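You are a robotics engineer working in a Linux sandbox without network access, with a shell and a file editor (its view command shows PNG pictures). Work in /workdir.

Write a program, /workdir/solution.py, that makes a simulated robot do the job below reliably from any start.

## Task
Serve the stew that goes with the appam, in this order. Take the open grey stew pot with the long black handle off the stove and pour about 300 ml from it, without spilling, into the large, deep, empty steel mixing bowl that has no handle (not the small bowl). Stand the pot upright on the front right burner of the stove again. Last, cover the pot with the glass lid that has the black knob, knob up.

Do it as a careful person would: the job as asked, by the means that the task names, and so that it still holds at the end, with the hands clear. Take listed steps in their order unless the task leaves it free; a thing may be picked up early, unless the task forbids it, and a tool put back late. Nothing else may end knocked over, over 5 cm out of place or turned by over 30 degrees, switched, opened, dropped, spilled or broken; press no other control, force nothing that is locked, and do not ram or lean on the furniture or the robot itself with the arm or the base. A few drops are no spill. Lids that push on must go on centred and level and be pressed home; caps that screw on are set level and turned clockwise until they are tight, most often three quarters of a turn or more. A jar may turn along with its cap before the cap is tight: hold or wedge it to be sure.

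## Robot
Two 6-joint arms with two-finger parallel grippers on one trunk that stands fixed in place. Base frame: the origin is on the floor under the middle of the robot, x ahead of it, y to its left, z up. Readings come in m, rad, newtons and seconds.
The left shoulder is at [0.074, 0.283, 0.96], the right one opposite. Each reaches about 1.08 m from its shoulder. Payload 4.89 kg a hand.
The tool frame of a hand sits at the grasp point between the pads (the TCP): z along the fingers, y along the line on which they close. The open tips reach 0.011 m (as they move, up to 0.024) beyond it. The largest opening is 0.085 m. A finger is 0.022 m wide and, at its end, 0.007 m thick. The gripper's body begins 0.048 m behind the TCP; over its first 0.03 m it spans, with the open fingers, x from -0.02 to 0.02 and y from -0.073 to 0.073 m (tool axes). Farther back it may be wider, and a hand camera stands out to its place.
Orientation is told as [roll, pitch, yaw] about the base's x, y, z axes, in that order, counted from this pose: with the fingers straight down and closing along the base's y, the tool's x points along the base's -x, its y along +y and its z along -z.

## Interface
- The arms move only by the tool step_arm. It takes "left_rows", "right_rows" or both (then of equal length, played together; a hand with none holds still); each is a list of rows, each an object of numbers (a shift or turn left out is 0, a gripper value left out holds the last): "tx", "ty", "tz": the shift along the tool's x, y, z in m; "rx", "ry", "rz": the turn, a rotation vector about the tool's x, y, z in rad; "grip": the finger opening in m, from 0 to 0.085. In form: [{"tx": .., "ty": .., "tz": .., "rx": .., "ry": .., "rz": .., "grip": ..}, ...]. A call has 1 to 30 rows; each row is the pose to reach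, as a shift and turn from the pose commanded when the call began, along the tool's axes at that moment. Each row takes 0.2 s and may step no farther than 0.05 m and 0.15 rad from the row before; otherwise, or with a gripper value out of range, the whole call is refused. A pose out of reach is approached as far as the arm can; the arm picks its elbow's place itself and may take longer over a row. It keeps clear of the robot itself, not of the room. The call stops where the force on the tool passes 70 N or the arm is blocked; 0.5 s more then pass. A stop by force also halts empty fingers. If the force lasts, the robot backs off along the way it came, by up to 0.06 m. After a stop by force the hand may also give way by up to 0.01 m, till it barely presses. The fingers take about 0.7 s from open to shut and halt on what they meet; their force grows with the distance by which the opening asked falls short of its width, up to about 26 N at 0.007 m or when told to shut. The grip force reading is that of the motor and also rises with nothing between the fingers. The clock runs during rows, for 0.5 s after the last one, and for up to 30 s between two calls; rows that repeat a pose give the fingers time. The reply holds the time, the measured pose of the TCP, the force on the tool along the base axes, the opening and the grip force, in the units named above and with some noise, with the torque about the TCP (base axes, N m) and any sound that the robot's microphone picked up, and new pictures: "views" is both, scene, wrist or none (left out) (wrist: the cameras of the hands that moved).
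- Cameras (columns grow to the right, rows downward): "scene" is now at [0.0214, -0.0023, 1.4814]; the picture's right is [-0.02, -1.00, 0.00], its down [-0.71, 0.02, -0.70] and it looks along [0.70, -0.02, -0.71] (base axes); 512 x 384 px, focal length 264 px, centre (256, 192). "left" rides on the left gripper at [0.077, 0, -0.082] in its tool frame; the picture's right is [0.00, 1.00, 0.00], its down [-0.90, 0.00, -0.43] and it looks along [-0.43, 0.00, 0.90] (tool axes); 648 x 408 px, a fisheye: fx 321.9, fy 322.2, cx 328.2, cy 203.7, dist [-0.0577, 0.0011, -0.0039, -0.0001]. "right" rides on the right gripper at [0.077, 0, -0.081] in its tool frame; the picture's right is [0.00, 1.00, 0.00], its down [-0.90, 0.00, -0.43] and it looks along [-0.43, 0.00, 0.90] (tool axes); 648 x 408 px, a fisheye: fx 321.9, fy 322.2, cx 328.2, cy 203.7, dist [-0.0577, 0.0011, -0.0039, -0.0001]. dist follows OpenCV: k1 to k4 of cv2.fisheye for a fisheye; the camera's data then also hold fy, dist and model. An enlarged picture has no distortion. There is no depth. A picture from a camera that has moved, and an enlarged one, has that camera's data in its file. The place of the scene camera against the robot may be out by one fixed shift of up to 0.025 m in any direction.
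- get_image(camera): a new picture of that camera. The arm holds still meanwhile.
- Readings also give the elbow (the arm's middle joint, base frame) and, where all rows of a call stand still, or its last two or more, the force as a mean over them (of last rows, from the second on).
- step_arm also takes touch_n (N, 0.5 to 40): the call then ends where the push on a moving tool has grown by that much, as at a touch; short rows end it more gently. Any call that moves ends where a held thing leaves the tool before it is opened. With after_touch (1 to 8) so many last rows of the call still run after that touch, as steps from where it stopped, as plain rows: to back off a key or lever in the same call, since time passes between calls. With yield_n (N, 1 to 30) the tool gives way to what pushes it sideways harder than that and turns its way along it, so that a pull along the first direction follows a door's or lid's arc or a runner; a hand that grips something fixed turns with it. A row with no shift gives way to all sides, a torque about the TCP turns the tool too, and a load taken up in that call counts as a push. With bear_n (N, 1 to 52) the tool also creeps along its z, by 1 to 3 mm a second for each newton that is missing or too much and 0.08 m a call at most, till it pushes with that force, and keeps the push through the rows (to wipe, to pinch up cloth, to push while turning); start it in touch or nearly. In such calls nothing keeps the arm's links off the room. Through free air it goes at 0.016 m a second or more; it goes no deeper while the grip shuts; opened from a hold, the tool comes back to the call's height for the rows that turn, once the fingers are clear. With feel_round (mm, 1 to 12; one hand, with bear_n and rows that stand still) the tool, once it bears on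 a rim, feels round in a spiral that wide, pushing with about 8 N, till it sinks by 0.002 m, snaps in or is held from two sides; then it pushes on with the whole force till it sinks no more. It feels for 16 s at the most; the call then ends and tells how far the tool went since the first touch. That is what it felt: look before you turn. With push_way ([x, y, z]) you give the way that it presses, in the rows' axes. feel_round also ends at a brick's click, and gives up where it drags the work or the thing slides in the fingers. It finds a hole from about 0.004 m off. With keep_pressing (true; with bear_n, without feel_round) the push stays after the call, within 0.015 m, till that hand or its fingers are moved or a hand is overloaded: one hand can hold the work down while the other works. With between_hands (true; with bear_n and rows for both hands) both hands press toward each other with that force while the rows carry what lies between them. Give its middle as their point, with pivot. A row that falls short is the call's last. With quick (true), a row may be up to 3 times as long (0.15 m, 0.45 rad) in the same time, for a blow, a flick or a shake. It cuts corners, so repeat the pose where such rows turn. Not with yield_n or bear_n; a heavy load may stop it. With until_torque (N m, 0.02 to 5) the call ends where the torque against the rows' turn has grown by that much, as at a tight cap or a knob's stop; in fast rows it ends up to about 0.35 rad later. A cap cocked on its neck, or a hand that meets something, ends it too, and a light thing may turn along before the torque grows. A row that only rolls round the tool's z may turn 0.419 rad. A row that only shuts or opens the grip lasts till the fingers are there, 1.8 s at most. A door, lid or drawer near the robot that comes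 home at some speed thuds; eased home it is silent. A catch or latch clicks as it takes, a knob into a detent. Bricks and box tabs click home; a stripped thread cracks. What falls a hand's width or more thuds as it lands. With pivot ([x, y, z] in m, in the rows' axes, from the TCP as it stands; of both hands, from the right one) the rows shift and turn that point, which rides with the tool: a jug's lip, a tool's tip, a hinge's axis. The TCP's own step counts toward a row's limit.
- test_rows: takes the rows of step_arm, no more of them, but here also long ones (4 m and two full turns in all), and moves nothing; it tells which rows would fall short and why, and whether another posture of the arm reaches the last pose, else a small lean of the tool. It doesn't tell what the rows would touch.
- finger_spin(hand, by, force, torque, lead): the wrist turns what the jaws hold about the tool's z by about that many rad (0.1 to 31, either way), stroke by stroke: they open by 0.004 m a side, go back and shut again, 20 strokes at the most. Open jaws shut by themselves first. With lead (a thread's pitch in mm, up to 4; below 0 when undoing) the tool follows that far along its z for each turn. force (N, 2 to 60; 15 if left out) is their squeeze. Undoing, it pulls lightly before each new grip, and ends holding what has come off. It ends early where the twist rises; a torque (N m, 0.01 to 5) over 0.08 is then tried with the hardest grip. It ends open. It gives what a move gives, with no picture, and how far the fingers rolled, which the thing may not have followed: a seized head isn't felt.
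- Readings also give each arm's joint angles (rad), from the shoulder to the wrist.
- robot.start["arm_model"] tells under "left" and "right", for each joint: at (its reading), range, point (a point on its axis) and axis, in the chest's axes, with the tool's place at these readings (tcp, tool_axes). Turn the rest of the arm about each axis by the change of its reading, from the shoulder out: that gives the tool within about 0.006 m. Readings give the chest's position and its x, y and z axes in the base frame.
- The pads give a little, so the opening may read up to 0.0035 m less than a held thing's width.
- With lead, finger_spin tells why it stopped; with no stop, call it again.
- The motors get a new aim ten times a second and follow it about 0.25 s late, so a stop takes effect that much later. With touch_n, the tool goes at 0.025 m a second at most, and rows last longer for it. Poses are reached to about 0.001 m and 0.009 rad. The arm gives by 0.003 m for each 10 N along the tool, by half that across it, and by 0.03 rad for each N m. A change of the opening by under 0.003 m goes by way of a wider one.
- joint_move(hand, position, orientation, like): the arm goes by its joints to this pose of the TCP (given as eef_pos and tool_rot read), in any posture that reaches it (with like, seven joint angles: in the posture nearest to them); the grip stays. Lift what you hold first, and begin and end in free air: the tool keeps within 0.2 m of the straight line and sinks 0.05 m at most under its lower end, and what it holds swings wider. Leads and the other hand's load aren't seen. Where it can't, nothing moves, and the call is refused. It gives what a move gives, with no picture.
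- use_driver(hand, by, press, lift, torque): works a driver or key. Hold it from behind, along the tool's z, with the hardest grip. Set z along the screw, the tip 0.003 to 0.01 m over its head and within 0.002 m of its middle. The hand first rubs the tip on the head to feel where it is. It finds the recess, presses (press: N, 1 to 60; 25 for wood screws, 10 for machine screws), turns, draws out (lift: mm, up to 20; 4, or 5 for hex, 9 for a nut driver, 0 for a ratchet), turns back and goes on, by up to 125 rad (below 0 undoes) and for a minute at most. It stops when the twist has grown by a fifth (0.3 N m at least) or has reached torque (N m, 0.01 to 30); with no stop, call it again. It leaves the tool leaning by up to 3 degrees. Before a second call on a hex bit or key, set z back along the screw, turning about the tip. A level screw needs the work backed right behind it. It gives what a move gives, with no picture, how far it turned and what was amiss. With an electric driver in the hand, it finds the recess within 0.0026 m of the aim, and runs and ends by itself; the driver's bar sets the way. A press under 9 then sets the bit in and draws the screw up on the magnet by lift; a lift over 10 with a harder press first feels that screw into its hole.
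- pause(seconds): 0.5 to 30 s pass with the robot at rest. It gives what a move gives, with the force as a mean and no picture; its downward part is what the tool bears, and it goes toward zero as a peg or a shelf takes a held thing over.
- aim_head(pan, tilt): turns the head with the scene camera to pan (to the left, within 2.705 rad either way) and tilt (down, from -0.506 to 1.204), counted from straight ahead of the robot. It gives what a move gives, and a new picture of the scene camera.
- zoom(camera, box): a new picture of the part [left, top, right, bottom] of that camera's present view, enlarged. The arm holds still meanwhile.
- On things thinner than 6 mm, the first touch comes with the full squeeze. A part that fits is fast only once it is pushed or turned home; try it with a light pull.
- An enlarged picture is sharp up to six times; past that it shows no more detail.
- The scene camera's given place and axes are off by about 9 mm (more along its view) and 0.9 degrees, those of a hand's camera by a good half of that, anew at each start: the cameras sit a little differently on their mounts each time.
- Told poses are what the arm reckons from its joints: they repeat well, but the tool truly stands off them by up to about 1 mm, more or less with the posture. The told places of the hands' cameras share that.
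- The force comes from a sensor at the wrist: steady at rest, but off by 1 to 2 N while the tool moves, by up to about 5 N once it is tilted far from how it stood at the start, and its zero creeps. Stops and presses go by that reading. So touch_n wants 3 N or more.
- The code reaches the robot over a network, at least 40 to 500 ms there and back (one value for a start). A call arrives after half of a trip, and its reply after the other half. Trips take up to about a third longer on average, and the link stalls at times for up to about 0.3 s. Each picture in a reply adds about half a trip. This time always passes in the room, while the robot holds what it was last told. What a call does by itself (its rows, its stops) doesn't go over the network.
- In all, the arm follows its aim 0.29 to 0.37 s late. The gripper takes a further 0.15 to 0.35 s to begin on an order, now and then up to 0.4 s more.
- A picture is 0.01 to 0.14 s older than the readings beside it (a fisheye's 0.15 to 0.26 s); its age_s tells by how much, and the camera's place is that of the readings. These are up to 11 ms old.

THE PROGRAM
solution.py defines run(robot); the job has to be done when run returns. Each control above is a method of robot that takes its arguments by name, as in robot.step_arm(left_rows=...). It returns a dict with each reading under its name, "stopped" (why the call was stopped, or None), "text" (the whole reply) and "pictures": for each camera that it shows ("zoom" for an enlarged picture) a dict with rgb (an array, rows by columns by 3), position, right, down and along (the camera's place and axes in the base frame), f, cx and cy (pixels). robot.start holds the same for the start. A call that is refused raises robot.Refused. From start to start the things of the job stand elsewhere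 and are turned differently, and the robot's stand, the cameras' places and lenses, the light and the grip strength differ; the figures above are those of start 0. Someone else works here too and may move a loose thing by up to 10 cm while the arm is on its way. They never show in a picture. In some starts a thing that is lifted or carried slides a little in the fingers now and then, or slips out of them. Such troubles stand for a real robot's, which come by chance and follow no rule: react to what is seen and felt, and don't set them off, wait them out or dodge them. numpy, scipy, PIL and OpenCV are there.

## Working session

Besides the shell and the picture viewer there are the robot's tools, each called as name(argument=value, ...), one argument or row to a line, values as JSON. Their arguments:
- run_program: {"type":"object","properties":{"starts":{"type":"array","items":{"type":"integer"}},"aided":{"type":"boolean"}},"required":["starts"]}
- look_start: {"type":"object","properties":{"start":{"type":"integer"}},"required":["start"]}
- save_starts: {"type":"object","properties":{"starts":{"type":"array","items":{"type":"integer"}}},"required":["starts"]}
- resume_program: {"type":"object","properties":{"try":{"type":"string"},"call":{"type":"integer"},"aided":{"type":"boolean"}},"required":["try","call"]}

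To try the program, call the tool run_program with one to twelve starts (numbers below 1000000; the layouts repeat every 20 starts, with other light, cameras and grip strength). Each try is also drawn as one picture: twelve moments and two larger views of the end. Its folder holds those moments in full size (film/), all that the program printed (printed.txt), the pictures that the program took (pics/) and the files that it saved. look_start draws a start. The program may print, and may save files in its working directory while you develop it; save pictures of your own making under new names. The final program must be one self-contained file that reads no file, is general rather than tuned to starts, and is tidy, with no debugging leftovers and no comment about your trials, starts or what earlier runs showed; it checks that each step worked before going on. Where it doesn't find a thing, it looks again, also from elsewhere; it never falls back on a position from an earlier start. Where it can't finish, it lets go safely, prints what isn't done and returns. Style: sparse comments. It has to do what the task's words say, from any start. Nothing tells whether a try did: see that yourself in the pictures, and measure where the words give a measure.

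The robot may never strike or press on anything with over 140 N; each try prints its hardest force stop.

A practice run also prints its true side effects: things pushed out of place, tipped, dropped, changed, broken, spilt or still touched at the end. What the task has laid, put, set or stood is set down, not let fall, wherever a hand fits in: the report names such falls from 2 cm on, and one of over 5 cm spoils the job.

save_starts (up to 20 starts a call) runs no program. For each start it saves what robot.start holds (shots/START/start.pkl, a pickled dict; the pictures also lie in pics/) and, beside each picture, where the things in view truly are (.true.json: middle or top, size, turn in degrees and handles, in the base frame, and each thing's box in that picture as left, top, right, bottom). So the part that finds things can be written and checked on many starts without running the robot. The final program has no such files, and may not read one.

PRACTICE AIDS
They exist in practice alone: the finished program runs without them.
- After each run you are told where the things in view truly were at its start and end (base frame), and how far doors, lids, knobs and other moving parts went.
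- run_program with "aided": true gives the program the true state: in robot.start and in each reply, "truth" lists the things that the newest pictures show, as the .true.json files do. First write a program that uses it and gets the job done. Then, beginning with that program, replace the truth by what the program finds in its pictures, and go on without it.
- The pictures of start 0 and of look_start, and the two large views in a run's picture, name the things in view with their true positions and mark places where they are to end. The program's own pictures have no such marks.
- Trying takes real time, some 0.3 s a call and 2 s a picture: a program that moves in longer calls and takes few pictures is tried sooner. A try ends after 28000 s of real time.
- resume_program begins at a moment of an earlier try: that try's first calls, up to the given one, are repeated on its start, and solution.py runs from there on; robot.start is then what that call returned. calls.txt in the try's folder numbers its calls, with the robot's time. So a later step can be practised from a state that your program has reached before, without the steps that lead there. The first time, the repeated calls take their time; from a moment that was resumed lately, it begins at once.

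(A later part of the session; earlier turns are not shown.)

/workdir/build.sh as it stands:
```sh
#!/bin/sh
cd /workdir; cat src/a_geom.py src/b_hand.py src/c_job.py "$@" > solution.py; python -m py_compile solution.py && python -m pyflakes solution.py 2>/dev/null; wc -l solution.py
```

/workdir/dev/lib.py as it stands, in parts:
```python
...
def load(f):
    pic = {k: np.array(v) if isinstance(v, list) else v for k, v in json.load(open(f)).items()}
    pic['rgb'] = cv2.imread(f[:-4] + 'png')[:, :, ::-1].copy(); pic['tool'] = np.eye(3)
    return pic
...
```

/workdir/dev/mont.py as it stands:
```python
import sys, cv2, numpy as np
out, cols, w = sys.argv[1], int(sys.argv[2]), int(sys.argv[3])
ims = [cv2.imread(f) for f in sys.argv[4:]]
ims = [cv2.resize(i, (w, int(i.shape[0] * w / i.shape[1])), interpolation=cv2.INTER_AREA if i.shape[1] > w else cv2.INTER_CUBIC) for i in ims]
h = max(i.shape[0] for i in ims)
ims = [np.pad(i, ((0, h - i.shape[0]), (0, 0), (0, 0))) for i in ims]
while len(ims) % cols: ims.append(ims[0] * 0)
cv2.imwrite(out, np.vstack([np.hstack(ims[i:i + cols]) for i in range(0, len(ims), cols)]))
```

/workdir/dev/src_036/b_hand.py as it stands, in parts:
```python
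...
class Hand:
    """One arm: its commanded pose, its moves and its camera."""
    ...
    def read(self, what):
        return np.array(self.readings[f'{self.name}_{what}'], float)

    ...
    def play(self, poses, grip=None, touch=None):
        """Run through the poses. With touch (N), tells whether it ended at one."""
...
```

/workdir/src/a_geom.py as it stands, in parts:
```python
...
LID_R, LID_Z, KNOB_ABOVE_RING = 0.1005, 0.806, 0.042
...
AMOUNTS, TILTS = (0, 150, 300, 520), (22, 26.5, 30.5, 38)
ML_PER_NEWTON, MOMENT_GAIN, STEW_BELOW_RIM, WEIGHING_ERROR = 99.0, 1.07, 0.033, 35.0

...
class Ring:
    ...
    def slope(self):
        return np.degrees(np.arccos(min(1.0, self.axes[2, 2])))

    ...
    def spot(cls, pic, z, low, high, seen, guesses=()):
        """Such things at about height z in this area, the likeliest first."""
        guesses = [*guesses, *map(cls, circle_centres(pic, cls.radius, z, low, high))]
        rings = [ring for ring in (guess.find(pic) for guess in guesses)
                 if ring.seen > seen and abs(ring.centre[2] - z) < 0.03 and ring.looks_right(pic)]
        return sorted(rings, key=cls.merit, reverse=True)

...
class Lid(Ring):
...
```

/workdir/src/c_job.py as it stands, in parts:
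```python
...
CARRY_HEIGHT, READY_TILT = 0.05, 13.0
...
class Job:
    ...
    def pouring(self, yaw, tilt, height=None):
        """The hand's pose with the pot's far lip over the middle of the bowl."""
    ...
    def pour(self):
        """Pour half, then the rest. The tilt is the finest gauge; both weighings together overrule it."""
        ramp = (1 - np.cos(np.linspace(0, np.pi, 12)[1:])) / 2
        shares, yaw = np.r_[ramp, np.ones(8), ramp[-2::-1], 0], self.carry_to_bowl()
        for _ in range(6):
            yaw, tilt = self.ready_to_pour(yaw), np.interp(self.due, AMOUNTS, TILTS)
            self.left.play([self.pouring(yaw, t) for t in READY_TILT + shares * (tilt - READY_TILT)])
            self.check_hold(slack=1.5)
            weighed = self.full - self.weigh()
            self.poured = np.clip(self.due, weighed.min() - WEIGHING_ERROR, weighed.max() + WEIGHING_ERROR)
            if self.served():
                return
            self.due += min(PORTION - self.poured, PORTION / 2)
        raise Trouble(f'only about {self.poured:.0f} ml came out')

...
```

```bash
cd /workdir; python dev/mont.py /tmp/m.png 4 486 runs/038_start100/pics/{228_right,233_left,248_right,252_right}.png runs/038_start105/pics/{227_right,233_left,248_right,253_left}.png; grep -B6 -A4 "broke the call" runs/033_start41/log.txt | cut -c1-260; cat > /tmp/k.py <<'E'
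exec(open('/workdir/dev/lib.py').read())
for s,ns in ((100,('228_right','233_left','248_right','252_right')),(105,('227_right','233_left','248_right','253_left'))):
    for n in ns:
        pic=load(f'/workdir/runs/038_start{s}/pics/{n}.json'); r=Lid.spot(pic,LID_Z,(0.3,-0.7),(0.8,0),0.45)
        print(s,n,r[0].centre.round(4),round(r[0].seen,2),round(r[0].slope(),1))
E
python /tmp/k.py
```

```text
1095   play 1 None None False right t120.8 p[ 594.  -484.4 1157.1] F[ 0.4 -1.3 -2.1] M[0.3 0.1 0.1] open 85.3 ff 0 sag [-1.3  0.4 -1.5] [ 0.2  0.1 -0. ] q[-0.7  0.3  0.   1.3  0.7  0.8  0.5]
1099   look p12_right
1099     find Pot [ 584.6 -249.7 1056.3] n[  2.9 -11.9] yaw 90.7 seen 0.00 -> Pot [ 584.5 -249.3 1056.6] n[  2.8 -12. ] yaw 90.7 seen 0.85
1100     find Pot [ 584.5 -249.3 1056.6] n[  2.8 -12. ] yaw 90.7 seen 0.85 -> Pot [ 584.5 -249.3 1056.6] n[  2.8 -12. ] yaw 90.7 seen 0.85
1100   see Pot [ 584.6 -249.7 1056.3] n[  2.9 -11.9] yaw 90.7 seen 0.00 => Pot [ 584.5 -249.3 1056.6] n[  2.8 -12. ] yaw 90.7 seen 0.85
1100 HOLD [105.3  73.1  27. ] [-34.2 101.8 -98.1] Pot [ 584.6 -249.7 1056.3] n[  2.9 -11.9] yaw 90.7 seen 0.00
1599 play RAISED Refused('the controller broke the call off; the robot may have moved') 2.17 times; it has an f, cx and cy of its own left t120.8 p[ 569.  -119.9 1065.1] F[ -4.2  -2.8 -21.7] M[2.5 0.4 0.5] open 69.3 ff 27 sag [-0.2  0.8  0.2] [-0.1  0.1 -0.3] 
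1599 pour RAISED Refused('the controller broke the call off; the robot may have moved')
1661   play 12 None None False left t131.5 p[ 568.3 -121.8 1065.4] F[ -4.   -3.3 -20.4] M[2.4 0.4 0.6] open 69.3 ff 26 sag [-1.2 -0.6  6.6] [ 3.3  0.4 -0. ] q[ 0.9  0.5  0.   1.5  0.4 -2.3 -0.8]
1662   reaches True 
1687   play 30 None None False left t138.8 p[ 741.9  384.3 1088.7] F[ -3.   -2.9 -20. ] M[1.6 1.9 0.2] open 69.3 ff 26 sag [-0.6 -0.9 29.9] [ 2.3  0.3 -0.2] q[ 0.1  0.3  0.   1.7  0.5 -2.3 -0.8]
1704   play 16 None None False right t143.8 p[ 745.8  100.8 1210.8] F[ 0.8 -0.9 -2.8] M[ 0.4 -0.   0.2] open 85.3 ff 0 sag [-0.8 -0.4  0.2] [0.1 0.1 0.1] q[0.3 0.6 0.  1.3 2.9 0.7 2.8]
100 228_right [ 0.5358 -0.3667  0.8106] 0.98 0.9
100 233_left [ 0.5298 -0.364   0.8092] 0.78 0.0
100 248_right [ 0.5944 -0.4444  0.8099] 0.95 0.7
100 252_right [ 0.594  -0.443   0.8114] 0.97 0.7
105 227_right [ 0.4867 -0.3077  0.8121] 0.98 0.8
105 233_left [ 0.4944 -0.3025  0.8129] 0.82 0.1
105 248_right [ 0.5333 -0.3713  0.8119] 0.97 0.4
105 253_left [ 0.539  -0.3642  0.8121] 0.86 0.4
```

View /tmp/m.png

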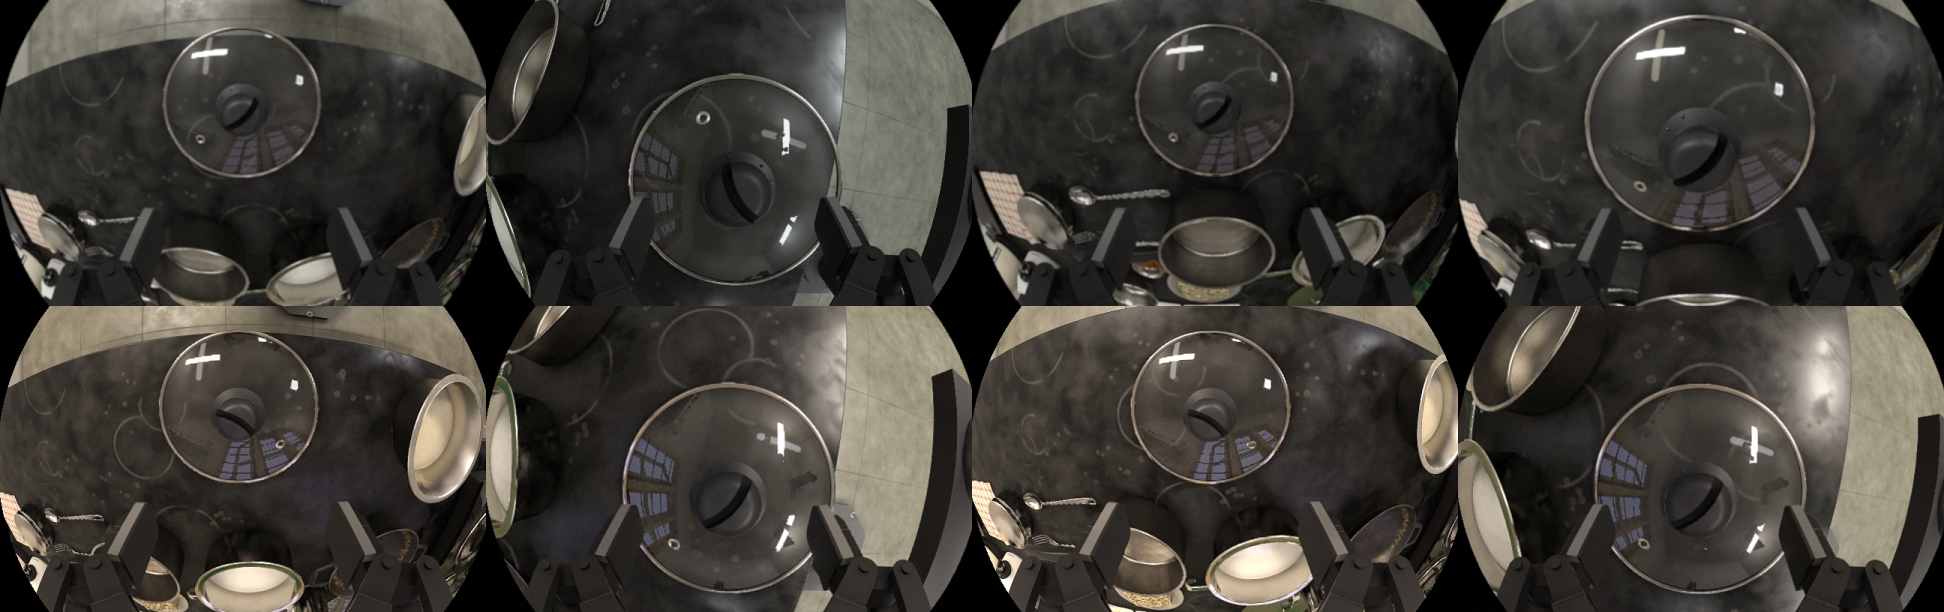

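```bash
cd /workdir; ls runs/038_start100/film; cat > dev/ends.py <<'E'
import sys, glob, cv2, numpy as np, json
tiles=[]
for d in sys.argv[1:]:
    L=sorted(glob.glob(d+'/pics/*_left.png'))[-1]
    R=[f for f in sorted(glob.glob(d+'/pics/*_right.json')) if json.load(open(f))['position'][2]>1.33 and abs(json.load(open(f))['along'][1])<0.1][-1][:-4]+'png'
    a=cv2.imread(L)[:, 150:500]; b=cv2.imread(R)[:, 120:620]
    t=cv2.resize(np.hstack([a,b]),None,fx=0.7,fy=0.7,interpolation=cv2.INTER_AREA)
    cv2.putText(t,d.split('start')[1],(5,22),0,0.8,(0,255,255),2); tiles.append(t)
while len(tiles)%3: tiles.append(tiles[0]*0)
cv2.imwrite('/tmp/ends.png',np.vstack([np.hstack(tiles[i:i+3]) for i in range(0,len(tiles),3)]))
E
python dev/ends.py runs/038_*
```

```text
00_0s.png
01_28s.png
02_51s.png
03_80s.png
04_109s.png
05_135s.png
06_170s.png
07_209s.png
08_265s.png
09_329s.png
10_387s.png
11_469s.png
```

View /tmp/ends.png

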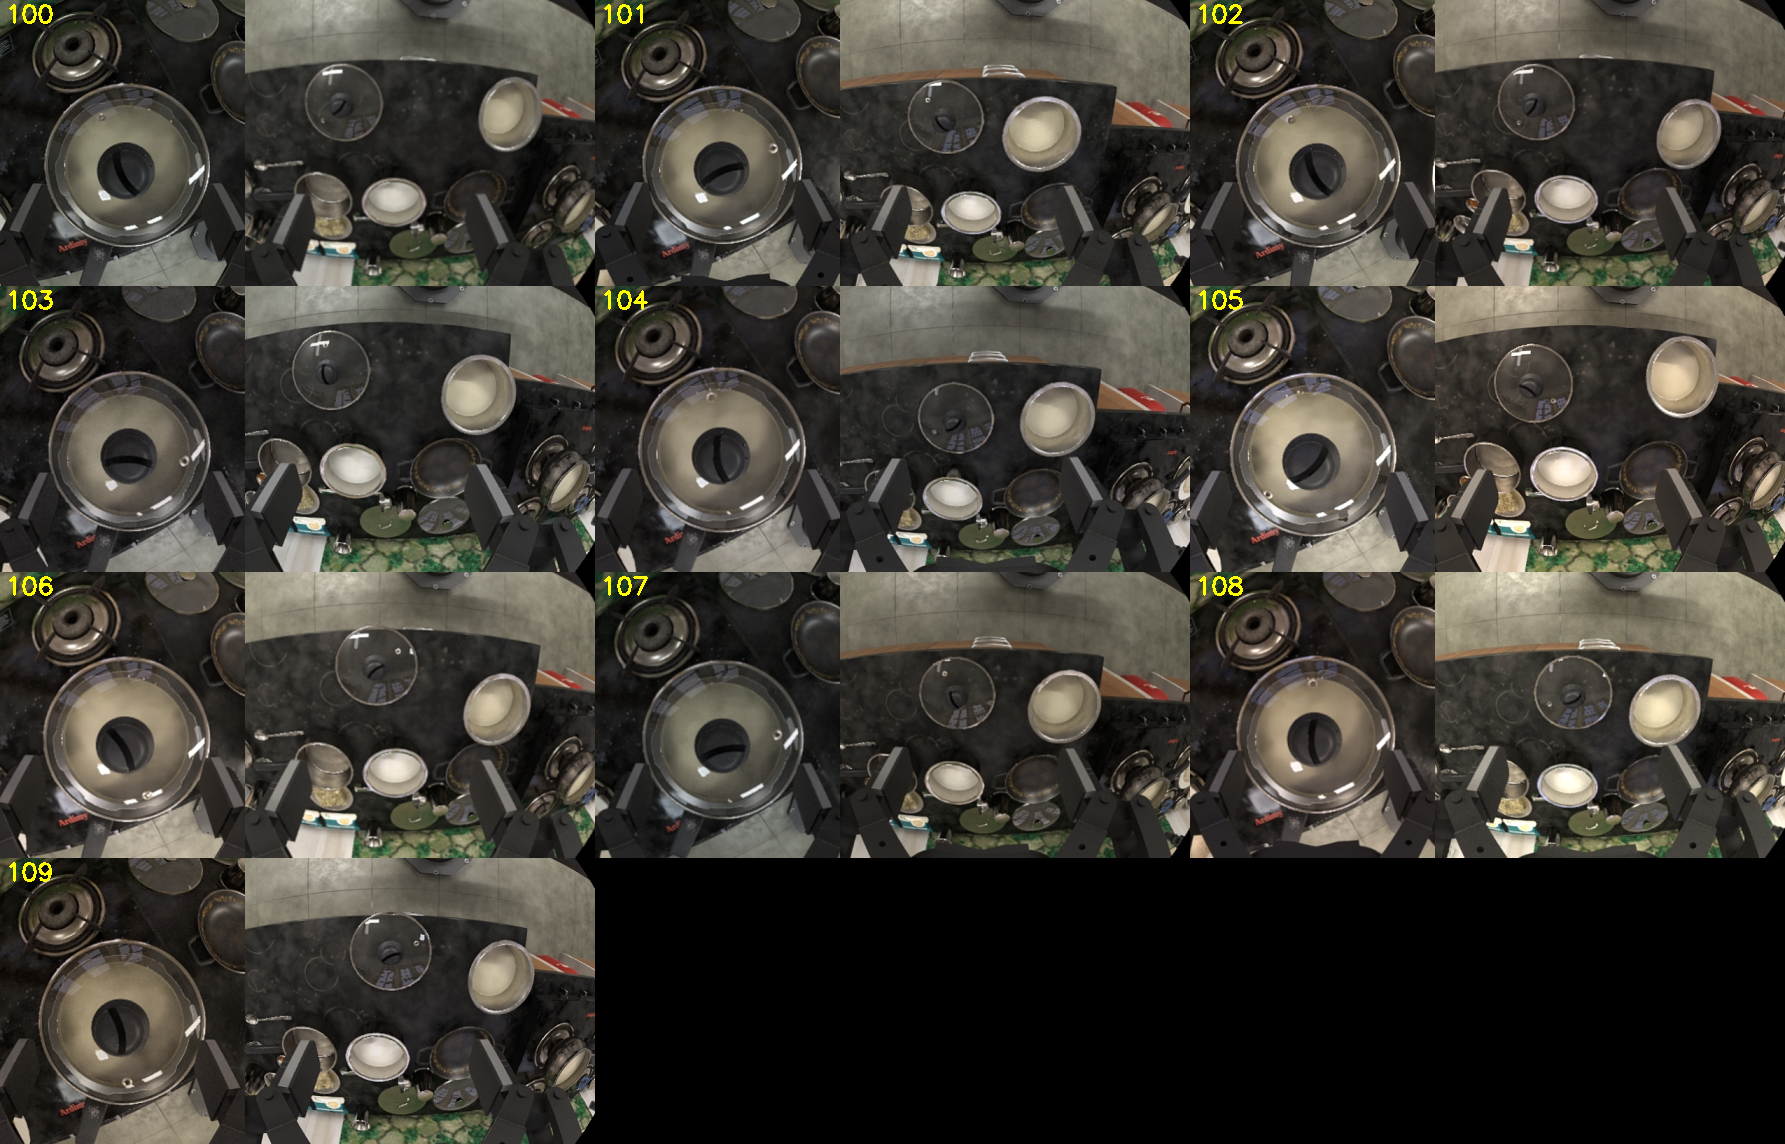

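```bash
cd /workdir; python - <<'E'
def sub(f, a, b):
    s = open(f).read(); assert s.count(a) == 1, (f, a, s.count(a)); open(f, 'w').write(s.replace(a, b))
j = 'src/c_job.py'
sub(j, '''            self.left.play([self.pouring(yaw, t) for t in READY_TILT + shares * (tilt - READY_TILT)])
''', '''            try:
                self.left.play([self.pouring(yaw, t) for t in READY_TILT + shares * (tilt - READY_TILT)])
            except self.left.robot.Refused as refusal:
                print(f'Trouble: {refusal}')
                continue
''')
E
cat > dev/broken.py <<'E'


_call, _count = Hand.call, [0]


def _broken(self, control, **arguments):
    rows = arguments.get('left_rows', [])
    if control == 'step_arm' and len(rows) == 30 and abs(rows[-1]['tx']) + abs(rows[-1]['ty']) + abs(rows[-1]['tz']) < 1e-6:
        _count[0] += 1
        if _count[0] in (1, 3):
            self.robot.step_arm(left_rows=rows[:14 if _count[0] == 1 else 24])
            return _call(self, control, left_rows=[{'tx': 1.0}])
    return _call(self, control, **arguments)


Hand.call = _broken
E
cat build.sh; ./build.sh dev/broken.py
```

```text
#!/bin/sh
cd /workdir; cat src/a_geom.py src/b_hand.py src/c_job.py "$@" > solution.py; python -m py_compile solution.py && python -m pyflakes solution.py 2>/dev/null; wc -l solution.py
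952 solution.py
```

run_program(
  starts=[104,106],
)

```text
start 104: the program ran to its end; ended at 278 s after 151 calls; force stops 0; side effects: none; picture: runs/039_start104/film.png
truly, at the start (base frame, m): stew pot middle [0.793, 0.255, 0.985], turned -90.0 degrees; steel mixing bowl middle [0.609, -0.071, 0.847], turned -122.0 degrees; large glass lid middle [0.638, -0.324, 0.829], turned -88.0 degrees
truly, at the end (base frame, m): stew pot middle [0.811, 0.27, 0.985], turned -103.0 degrees; steel mixing bowl middle [0.609, -0.071, 0.847], turned -122.0 degrees; large glass lid middle [0.843, 0.25, 1.052], turned -48.0 degrees; pan support middle [0.842, 0.25, 0.917], turned -44.0 degrees; burner head middle [0.842, 0.25, 0.909], turned 48.0 degrees; pan support middle [1.077, 0.25, 0.916], turned -60.0 degrees; burner head middle [1.077, 0.25, 0.909], turned 0.0 degrees; front right burner knob middle [0.666, 0.24, 0.854], turned to 0.0 degrees (shut 0.0, open 150.0); back right burner knob middle [0.666, 0.36, 0.854], turned to 0.0 degrees (shut 0.0, open 150.0); fluted dinner plate middle [0.808, 0.621, 0.949], turned -90.0 degrees; appam pancake middle [0.806, 0.625, 0.948]; pan support middle [0.842, 0.6, 0.916], turned -70.0 degrees; back left burner knob middle [0.666, 0.49, 0.854], turned to 150.0 degrees (shut 0.0, open 150.0); burner head middle [0.842, 0.6, 0.909], turned -30.0 degrees
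truly, parts that move: front right burner knob turns from 0 (shut) to 150 (open) degrees: 0 at the start, 0 to 0 on the way, 0 at the end; back right burner knob turns from 0 (shut) to 150 (open) degrees: 0 at the start, 0 to 0 on the way, 0 at the end; back left burner knob turns from 0 (shut) to 150 (open) degrees: 150 at the start, 150 to 150 on the way, 150 at the end; front left burner knob turns from 0 (shut) to 150 (open) degrees: 0 at the start, 0 to 0 on the way, 0 at the end; top drawer slides from 0 (shut) to 475 (open) mm: 0 at the start, 0 to 0 on the way, 0 at the end; second drawer slides from 0 (shut) to 475 (open) mm: 0 at the start, 0 to 0 on the way, 0 at the end
Trouble: row 1 steps farther than a row can; nothing moved
Trouble: row 1 steps farther than a row can; nothing moved
Done: about 274 ml served, the pot is back on its burner and covered.

start 106: the program ran to its end; ended at 327 s after 164 calls; force stops 0; side effects: none; picture: runs/039_start106/film.png
truly, at the start (base frame, m): stew pot middle [0.743, 0.354, 0.985], turned -90.0 degrees; steel mixing bowl middle [0.612, 0.011, 0.847], turned -3.0 degrees; large glass lid middle [0.532, -0.29, 0.829], turned 102.0 degrees; front right burner knob middle [0.616, 0.34, 0.854], turned to 0.0 degrees (shut 0.0, open 150.0); back right burner knob middle [0.616, 0.46, 0.854], turned to 0.0 degrees (shut 0.0, open 150.0)
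truly, at the end (base frame, m): stew pot middle [0.756, 0.36, 0.985], turned -93.0 degrees; steel mixing bowl middle [0.612, 0.011, 0.847], turned -3.0 degrees; front right burner top [0.792, 0.35, 0.941], turned -90.0 degrees; large glass lid middle [0.787, 0.348, 1.051], turned 155.0 degrees; pan support middle [0.793, 0.349, 0.917], turned -44.0 degrees; burner head middle [0.792, 0.35, 0.909], turned 48.0 degrees; pan support middle [1.027, 0.35, 0.916], turned -60.0 degrees; burner head middle [1.027, 0.35, 0.909], turned 0.0 degrees; front right burner knob middle [0.616, 0.34, 0.854], turned to 0.0 degrees (shut 0.0, open 150.0); back right burner knob middle [0.616, 0.46, 0.854], turned to 0.0 degrees (shut 0.0, open 150.0); fluted dinner plate middle [0.758, 0.721, 0.949], turned -90.0 degrees
truly, parts that move: front right burner knob turns from 0 (shut) to 150 (open) degrees: 0 at the start, 0 to 0 on the way, 0 at the end; back right burner knob turns from 0 (shut) to 150 (open) degrees: 0 at the start, 0 to 0 on the way, 0 at the end; back left burner knob turns from 0 (shut) to 150 (open) degrees: 150 at the start, 150 to 150 on the way, 150 at the end; front left burner knob turns from 0 (shut) to 150 (open) degrees: 0 at the start, 0 to 0 on the way, 0 at the end; top drawer slides from 0 (shut) to 475 (open) mm: 0 at the start, 0 to 0 on the way, 0 at the end; second drawer slides from 0 (shut) to 475 (open) mm: 0 at the start, 0 to 0 on the way, 0 at the end
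Trouble: row 1 steps farther than a row can; nothing moved
Trouble: row 1 steps farther than a row can; nothing moved
Done: about 300 ml served, the pot is back on its burner and covered.
```

```bash
cd /workdir; ./build.sh; grep -c "_broken" solution.py; cp solution.py dev/final_040.py; diff dev/final_037.py solution.py; awk 'length>120' solution.py; python dev/level.py runs/039_*
```

```text
936 solution.py
0
794c794,798
<             self.left.play([self.pouring(yaw, t) for t in READY_TILT + shares * (tilt - READY_TILT)])
---
>             try:
>                 self.left.play([self.pouring(yaw, t) for t in READY_TILT + shares * (tilt - READY_TILT)])
>             except self.left.robot.Refused as refusal:
>                 print(f'Trouble: {refusal}')
>                 continue
runs/039_start104 depth 29.5 -> 42.3 mm (seen 1.00 0.99)  level (calibrated) says 324 ml, program says ['274']
runs/039_start106 depth 29.1 -> 42.5 mm (seen 1.00 0.99)  level (calibrated) says 339 ml, program says ['300']
```

```bash
cd /workdir; export OMP_NUM_THREADS=1; python dev/level.py runs/035_* > /tmp/l35.txt 2>&1 & python dev/level.py $(ls -d runs/036_* | grep -v -E 'start(94|99)') > /tmp/l36.txt 2>&1; wait; cat /tmp/l35.txt /tmp/l36.txt | awk '{print substr($1,6), $3, $5, "level", $13, "program", $NF}'; grep -h -i "weigh" runs/034_start6*/log.txt runs/034_start7*/log.txt runs/033_start4[0-3]/log.txt | cut -c1-120 | head -40
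```

```text
035_start80 29.1 40.4 level 284 program ['300']
035_start81 29.2 40.9 level 295 program ['300']
035_start82 28.1 40.4 level 308 program ['300']
035_start83 28.7 40.0 level 283 program ['300']
035_start84 29.3 41.7 level 313 program ['300']
035_start85 28.2 39.4 level 279 program ['300']
035_start86 30.4 42.5 level 308 program ['300']
035_start87 29.0 41.9 level 326 program ['300']
035_start88 29.5 40.9 level 287 program ['300']
035_start89 30.2 42.2 level 305 program ['300']
036_start90 29.5 41.9 level 314 program ['300']
036_start91 29.0 40.2 level 281 program ['300']
036_start92 27.4 37.9 level 260 program ['300']
036_start93 27.6 38.7 level 275 program ['300']
036_start95 30.4 42.5 level 308 program ['300']
036_start96 28.1 39.3 level 279 program ['300']
036_start97 29.9 41.7 level 299 program ['300']
036_start98 28.9 41.2 level 310 program ['300']
603 WEIGH [2046.5 2622.2] due 150 poured 0
789 WEIGH [1882.  2454.2] due 150 poured 0
1014 WEIGH [1729.1 2276.3] due 300 poured 150
671 WEIGH [2081.8 2268.4] due 150 poured 0
819 WEIGH [1950.4 2085.9] due 150 poured 0
988 WEIGH [1799.6 1975.7] due 300 poured 150
611 WEIGH [1947.8 2184.6] due 150 poured 0
769 WEIGH [1848.1 1996.5] due 150 poured 0
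930 WEIGH [1698.2 1850.3] due 300 poured 150
525 WEIGH [2066.8 2219.6] due 150 poured 0
681 WEIGH [1918.9 2094.2] due 150 poured 0
901 WEIGH [1753.2 1970.1] due 300 poured 150
644 WEIGH [2010.1 2591.8] due 150 poured 0
797 WEIGH [1880.  2415.3] due 150 poured 0
986 WEIGH [1717.7 2222.2] due 300 poured 150
507 WEIGH [2263.5 1994.9] due 150 poured 0
663 WEIGH [2118.2 1882. ] due 150 poured 0
887 WEIGH [1982.4 1750. ] due 300 poured 150
536 WEIGH [2105.4 2028.2] due 150 poured 0
691 WEIGH [1986.5 1807.1] due 150 poured 0
925 WEIGH [1798.5 1718.3] due 300 poured 150
623 WEIGH [2226.5 1868.1] due 150 poured 0
815 WEIGH [2087.9 1706.4] due 150 poured 0
1050 WEIGH [1942.4 1572.8] due 300 poured 150
1007 WEIGH [1965.8 2259.9] tilt 26.5 poured 0
1476 WEIGH [1856.4 2122.4] tilt 26.5 poured 0
1543 WEIGH [1831.4 2122.1] tilt 31.36 poured 137
1831 WEIGH [1648.3 1957.3] tilt 31.36 poured 137
1091 WEIGH [2029.8 2029.6] tilt 26.5 poured 0
2097 WEIGH [1881.5 1926.1] tilt 26.5 poured 0
2248 WEIGH [1858.9 1904. ] tilt 26.5 poured 0
2283 WEIGH [1870.8 1881.5] tilt 31.5 poured 23
2404 WEIGH [1741.  1679.3] tilt 31.5 poured 23
2424 WEIGH [1745.7 1688.9] tilt 35.87 poured 152
2506 WEIGH [1655.8 1516.9] tilt 35.87 poured 152
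2531 WEIGH [1649.7 1559.6] tilt 37.35 poured 242
2618 WEIGH [1607.  1550.5] tilt 37.35 poured 242
2645 WEIGH [1603.3 1568.3] tilt 37.55 poured 285
2774 WEIGH [1591.1 1559.3] tilt 37.55 poured 285
1022 WEIGH [1893.8 2189.5] tilt 26.5 poured 0
```

```bash
cd /workdir; sed -i 's/= 99.0, 1.07, 0.033, 35.0/= 99.0, 1.07, 0.033, 50.0/' src/a_geom.py; ./build.sh; cp solution.py dev/final_040.py; diff dev/final_037.py solution.py | head -8; grep -n -E "open\(|import |_broken|truth|LOG" solution.py
```

```text
936 solution.py
21c21
< ML_PER_NEWTON, MOMENT_GAIN, STEW_BELOW_RIM, WEIGHING_ERROR = 99.0, 1.07, 0.033, 35.0
---
> ML_PER_NEWTON, MOMENT_GAIN, STEW_BELOW_RIM, WEIGHING_ERROR = 99.0, 1.07, 0.033, 50.0
794c794,798
<             self.left.play([self.pouring(yaw, t) for t in READY_TILT + shares * (tilt - READY_TILT)])
---
>             try:
2:import cv2
3:import numpy as np
4:from scipy.ndimage import gaussian_filter, maximum_filter
5:from scipy.optimize import least_squares
6:from scipy.spatial.transform import Rotation
```

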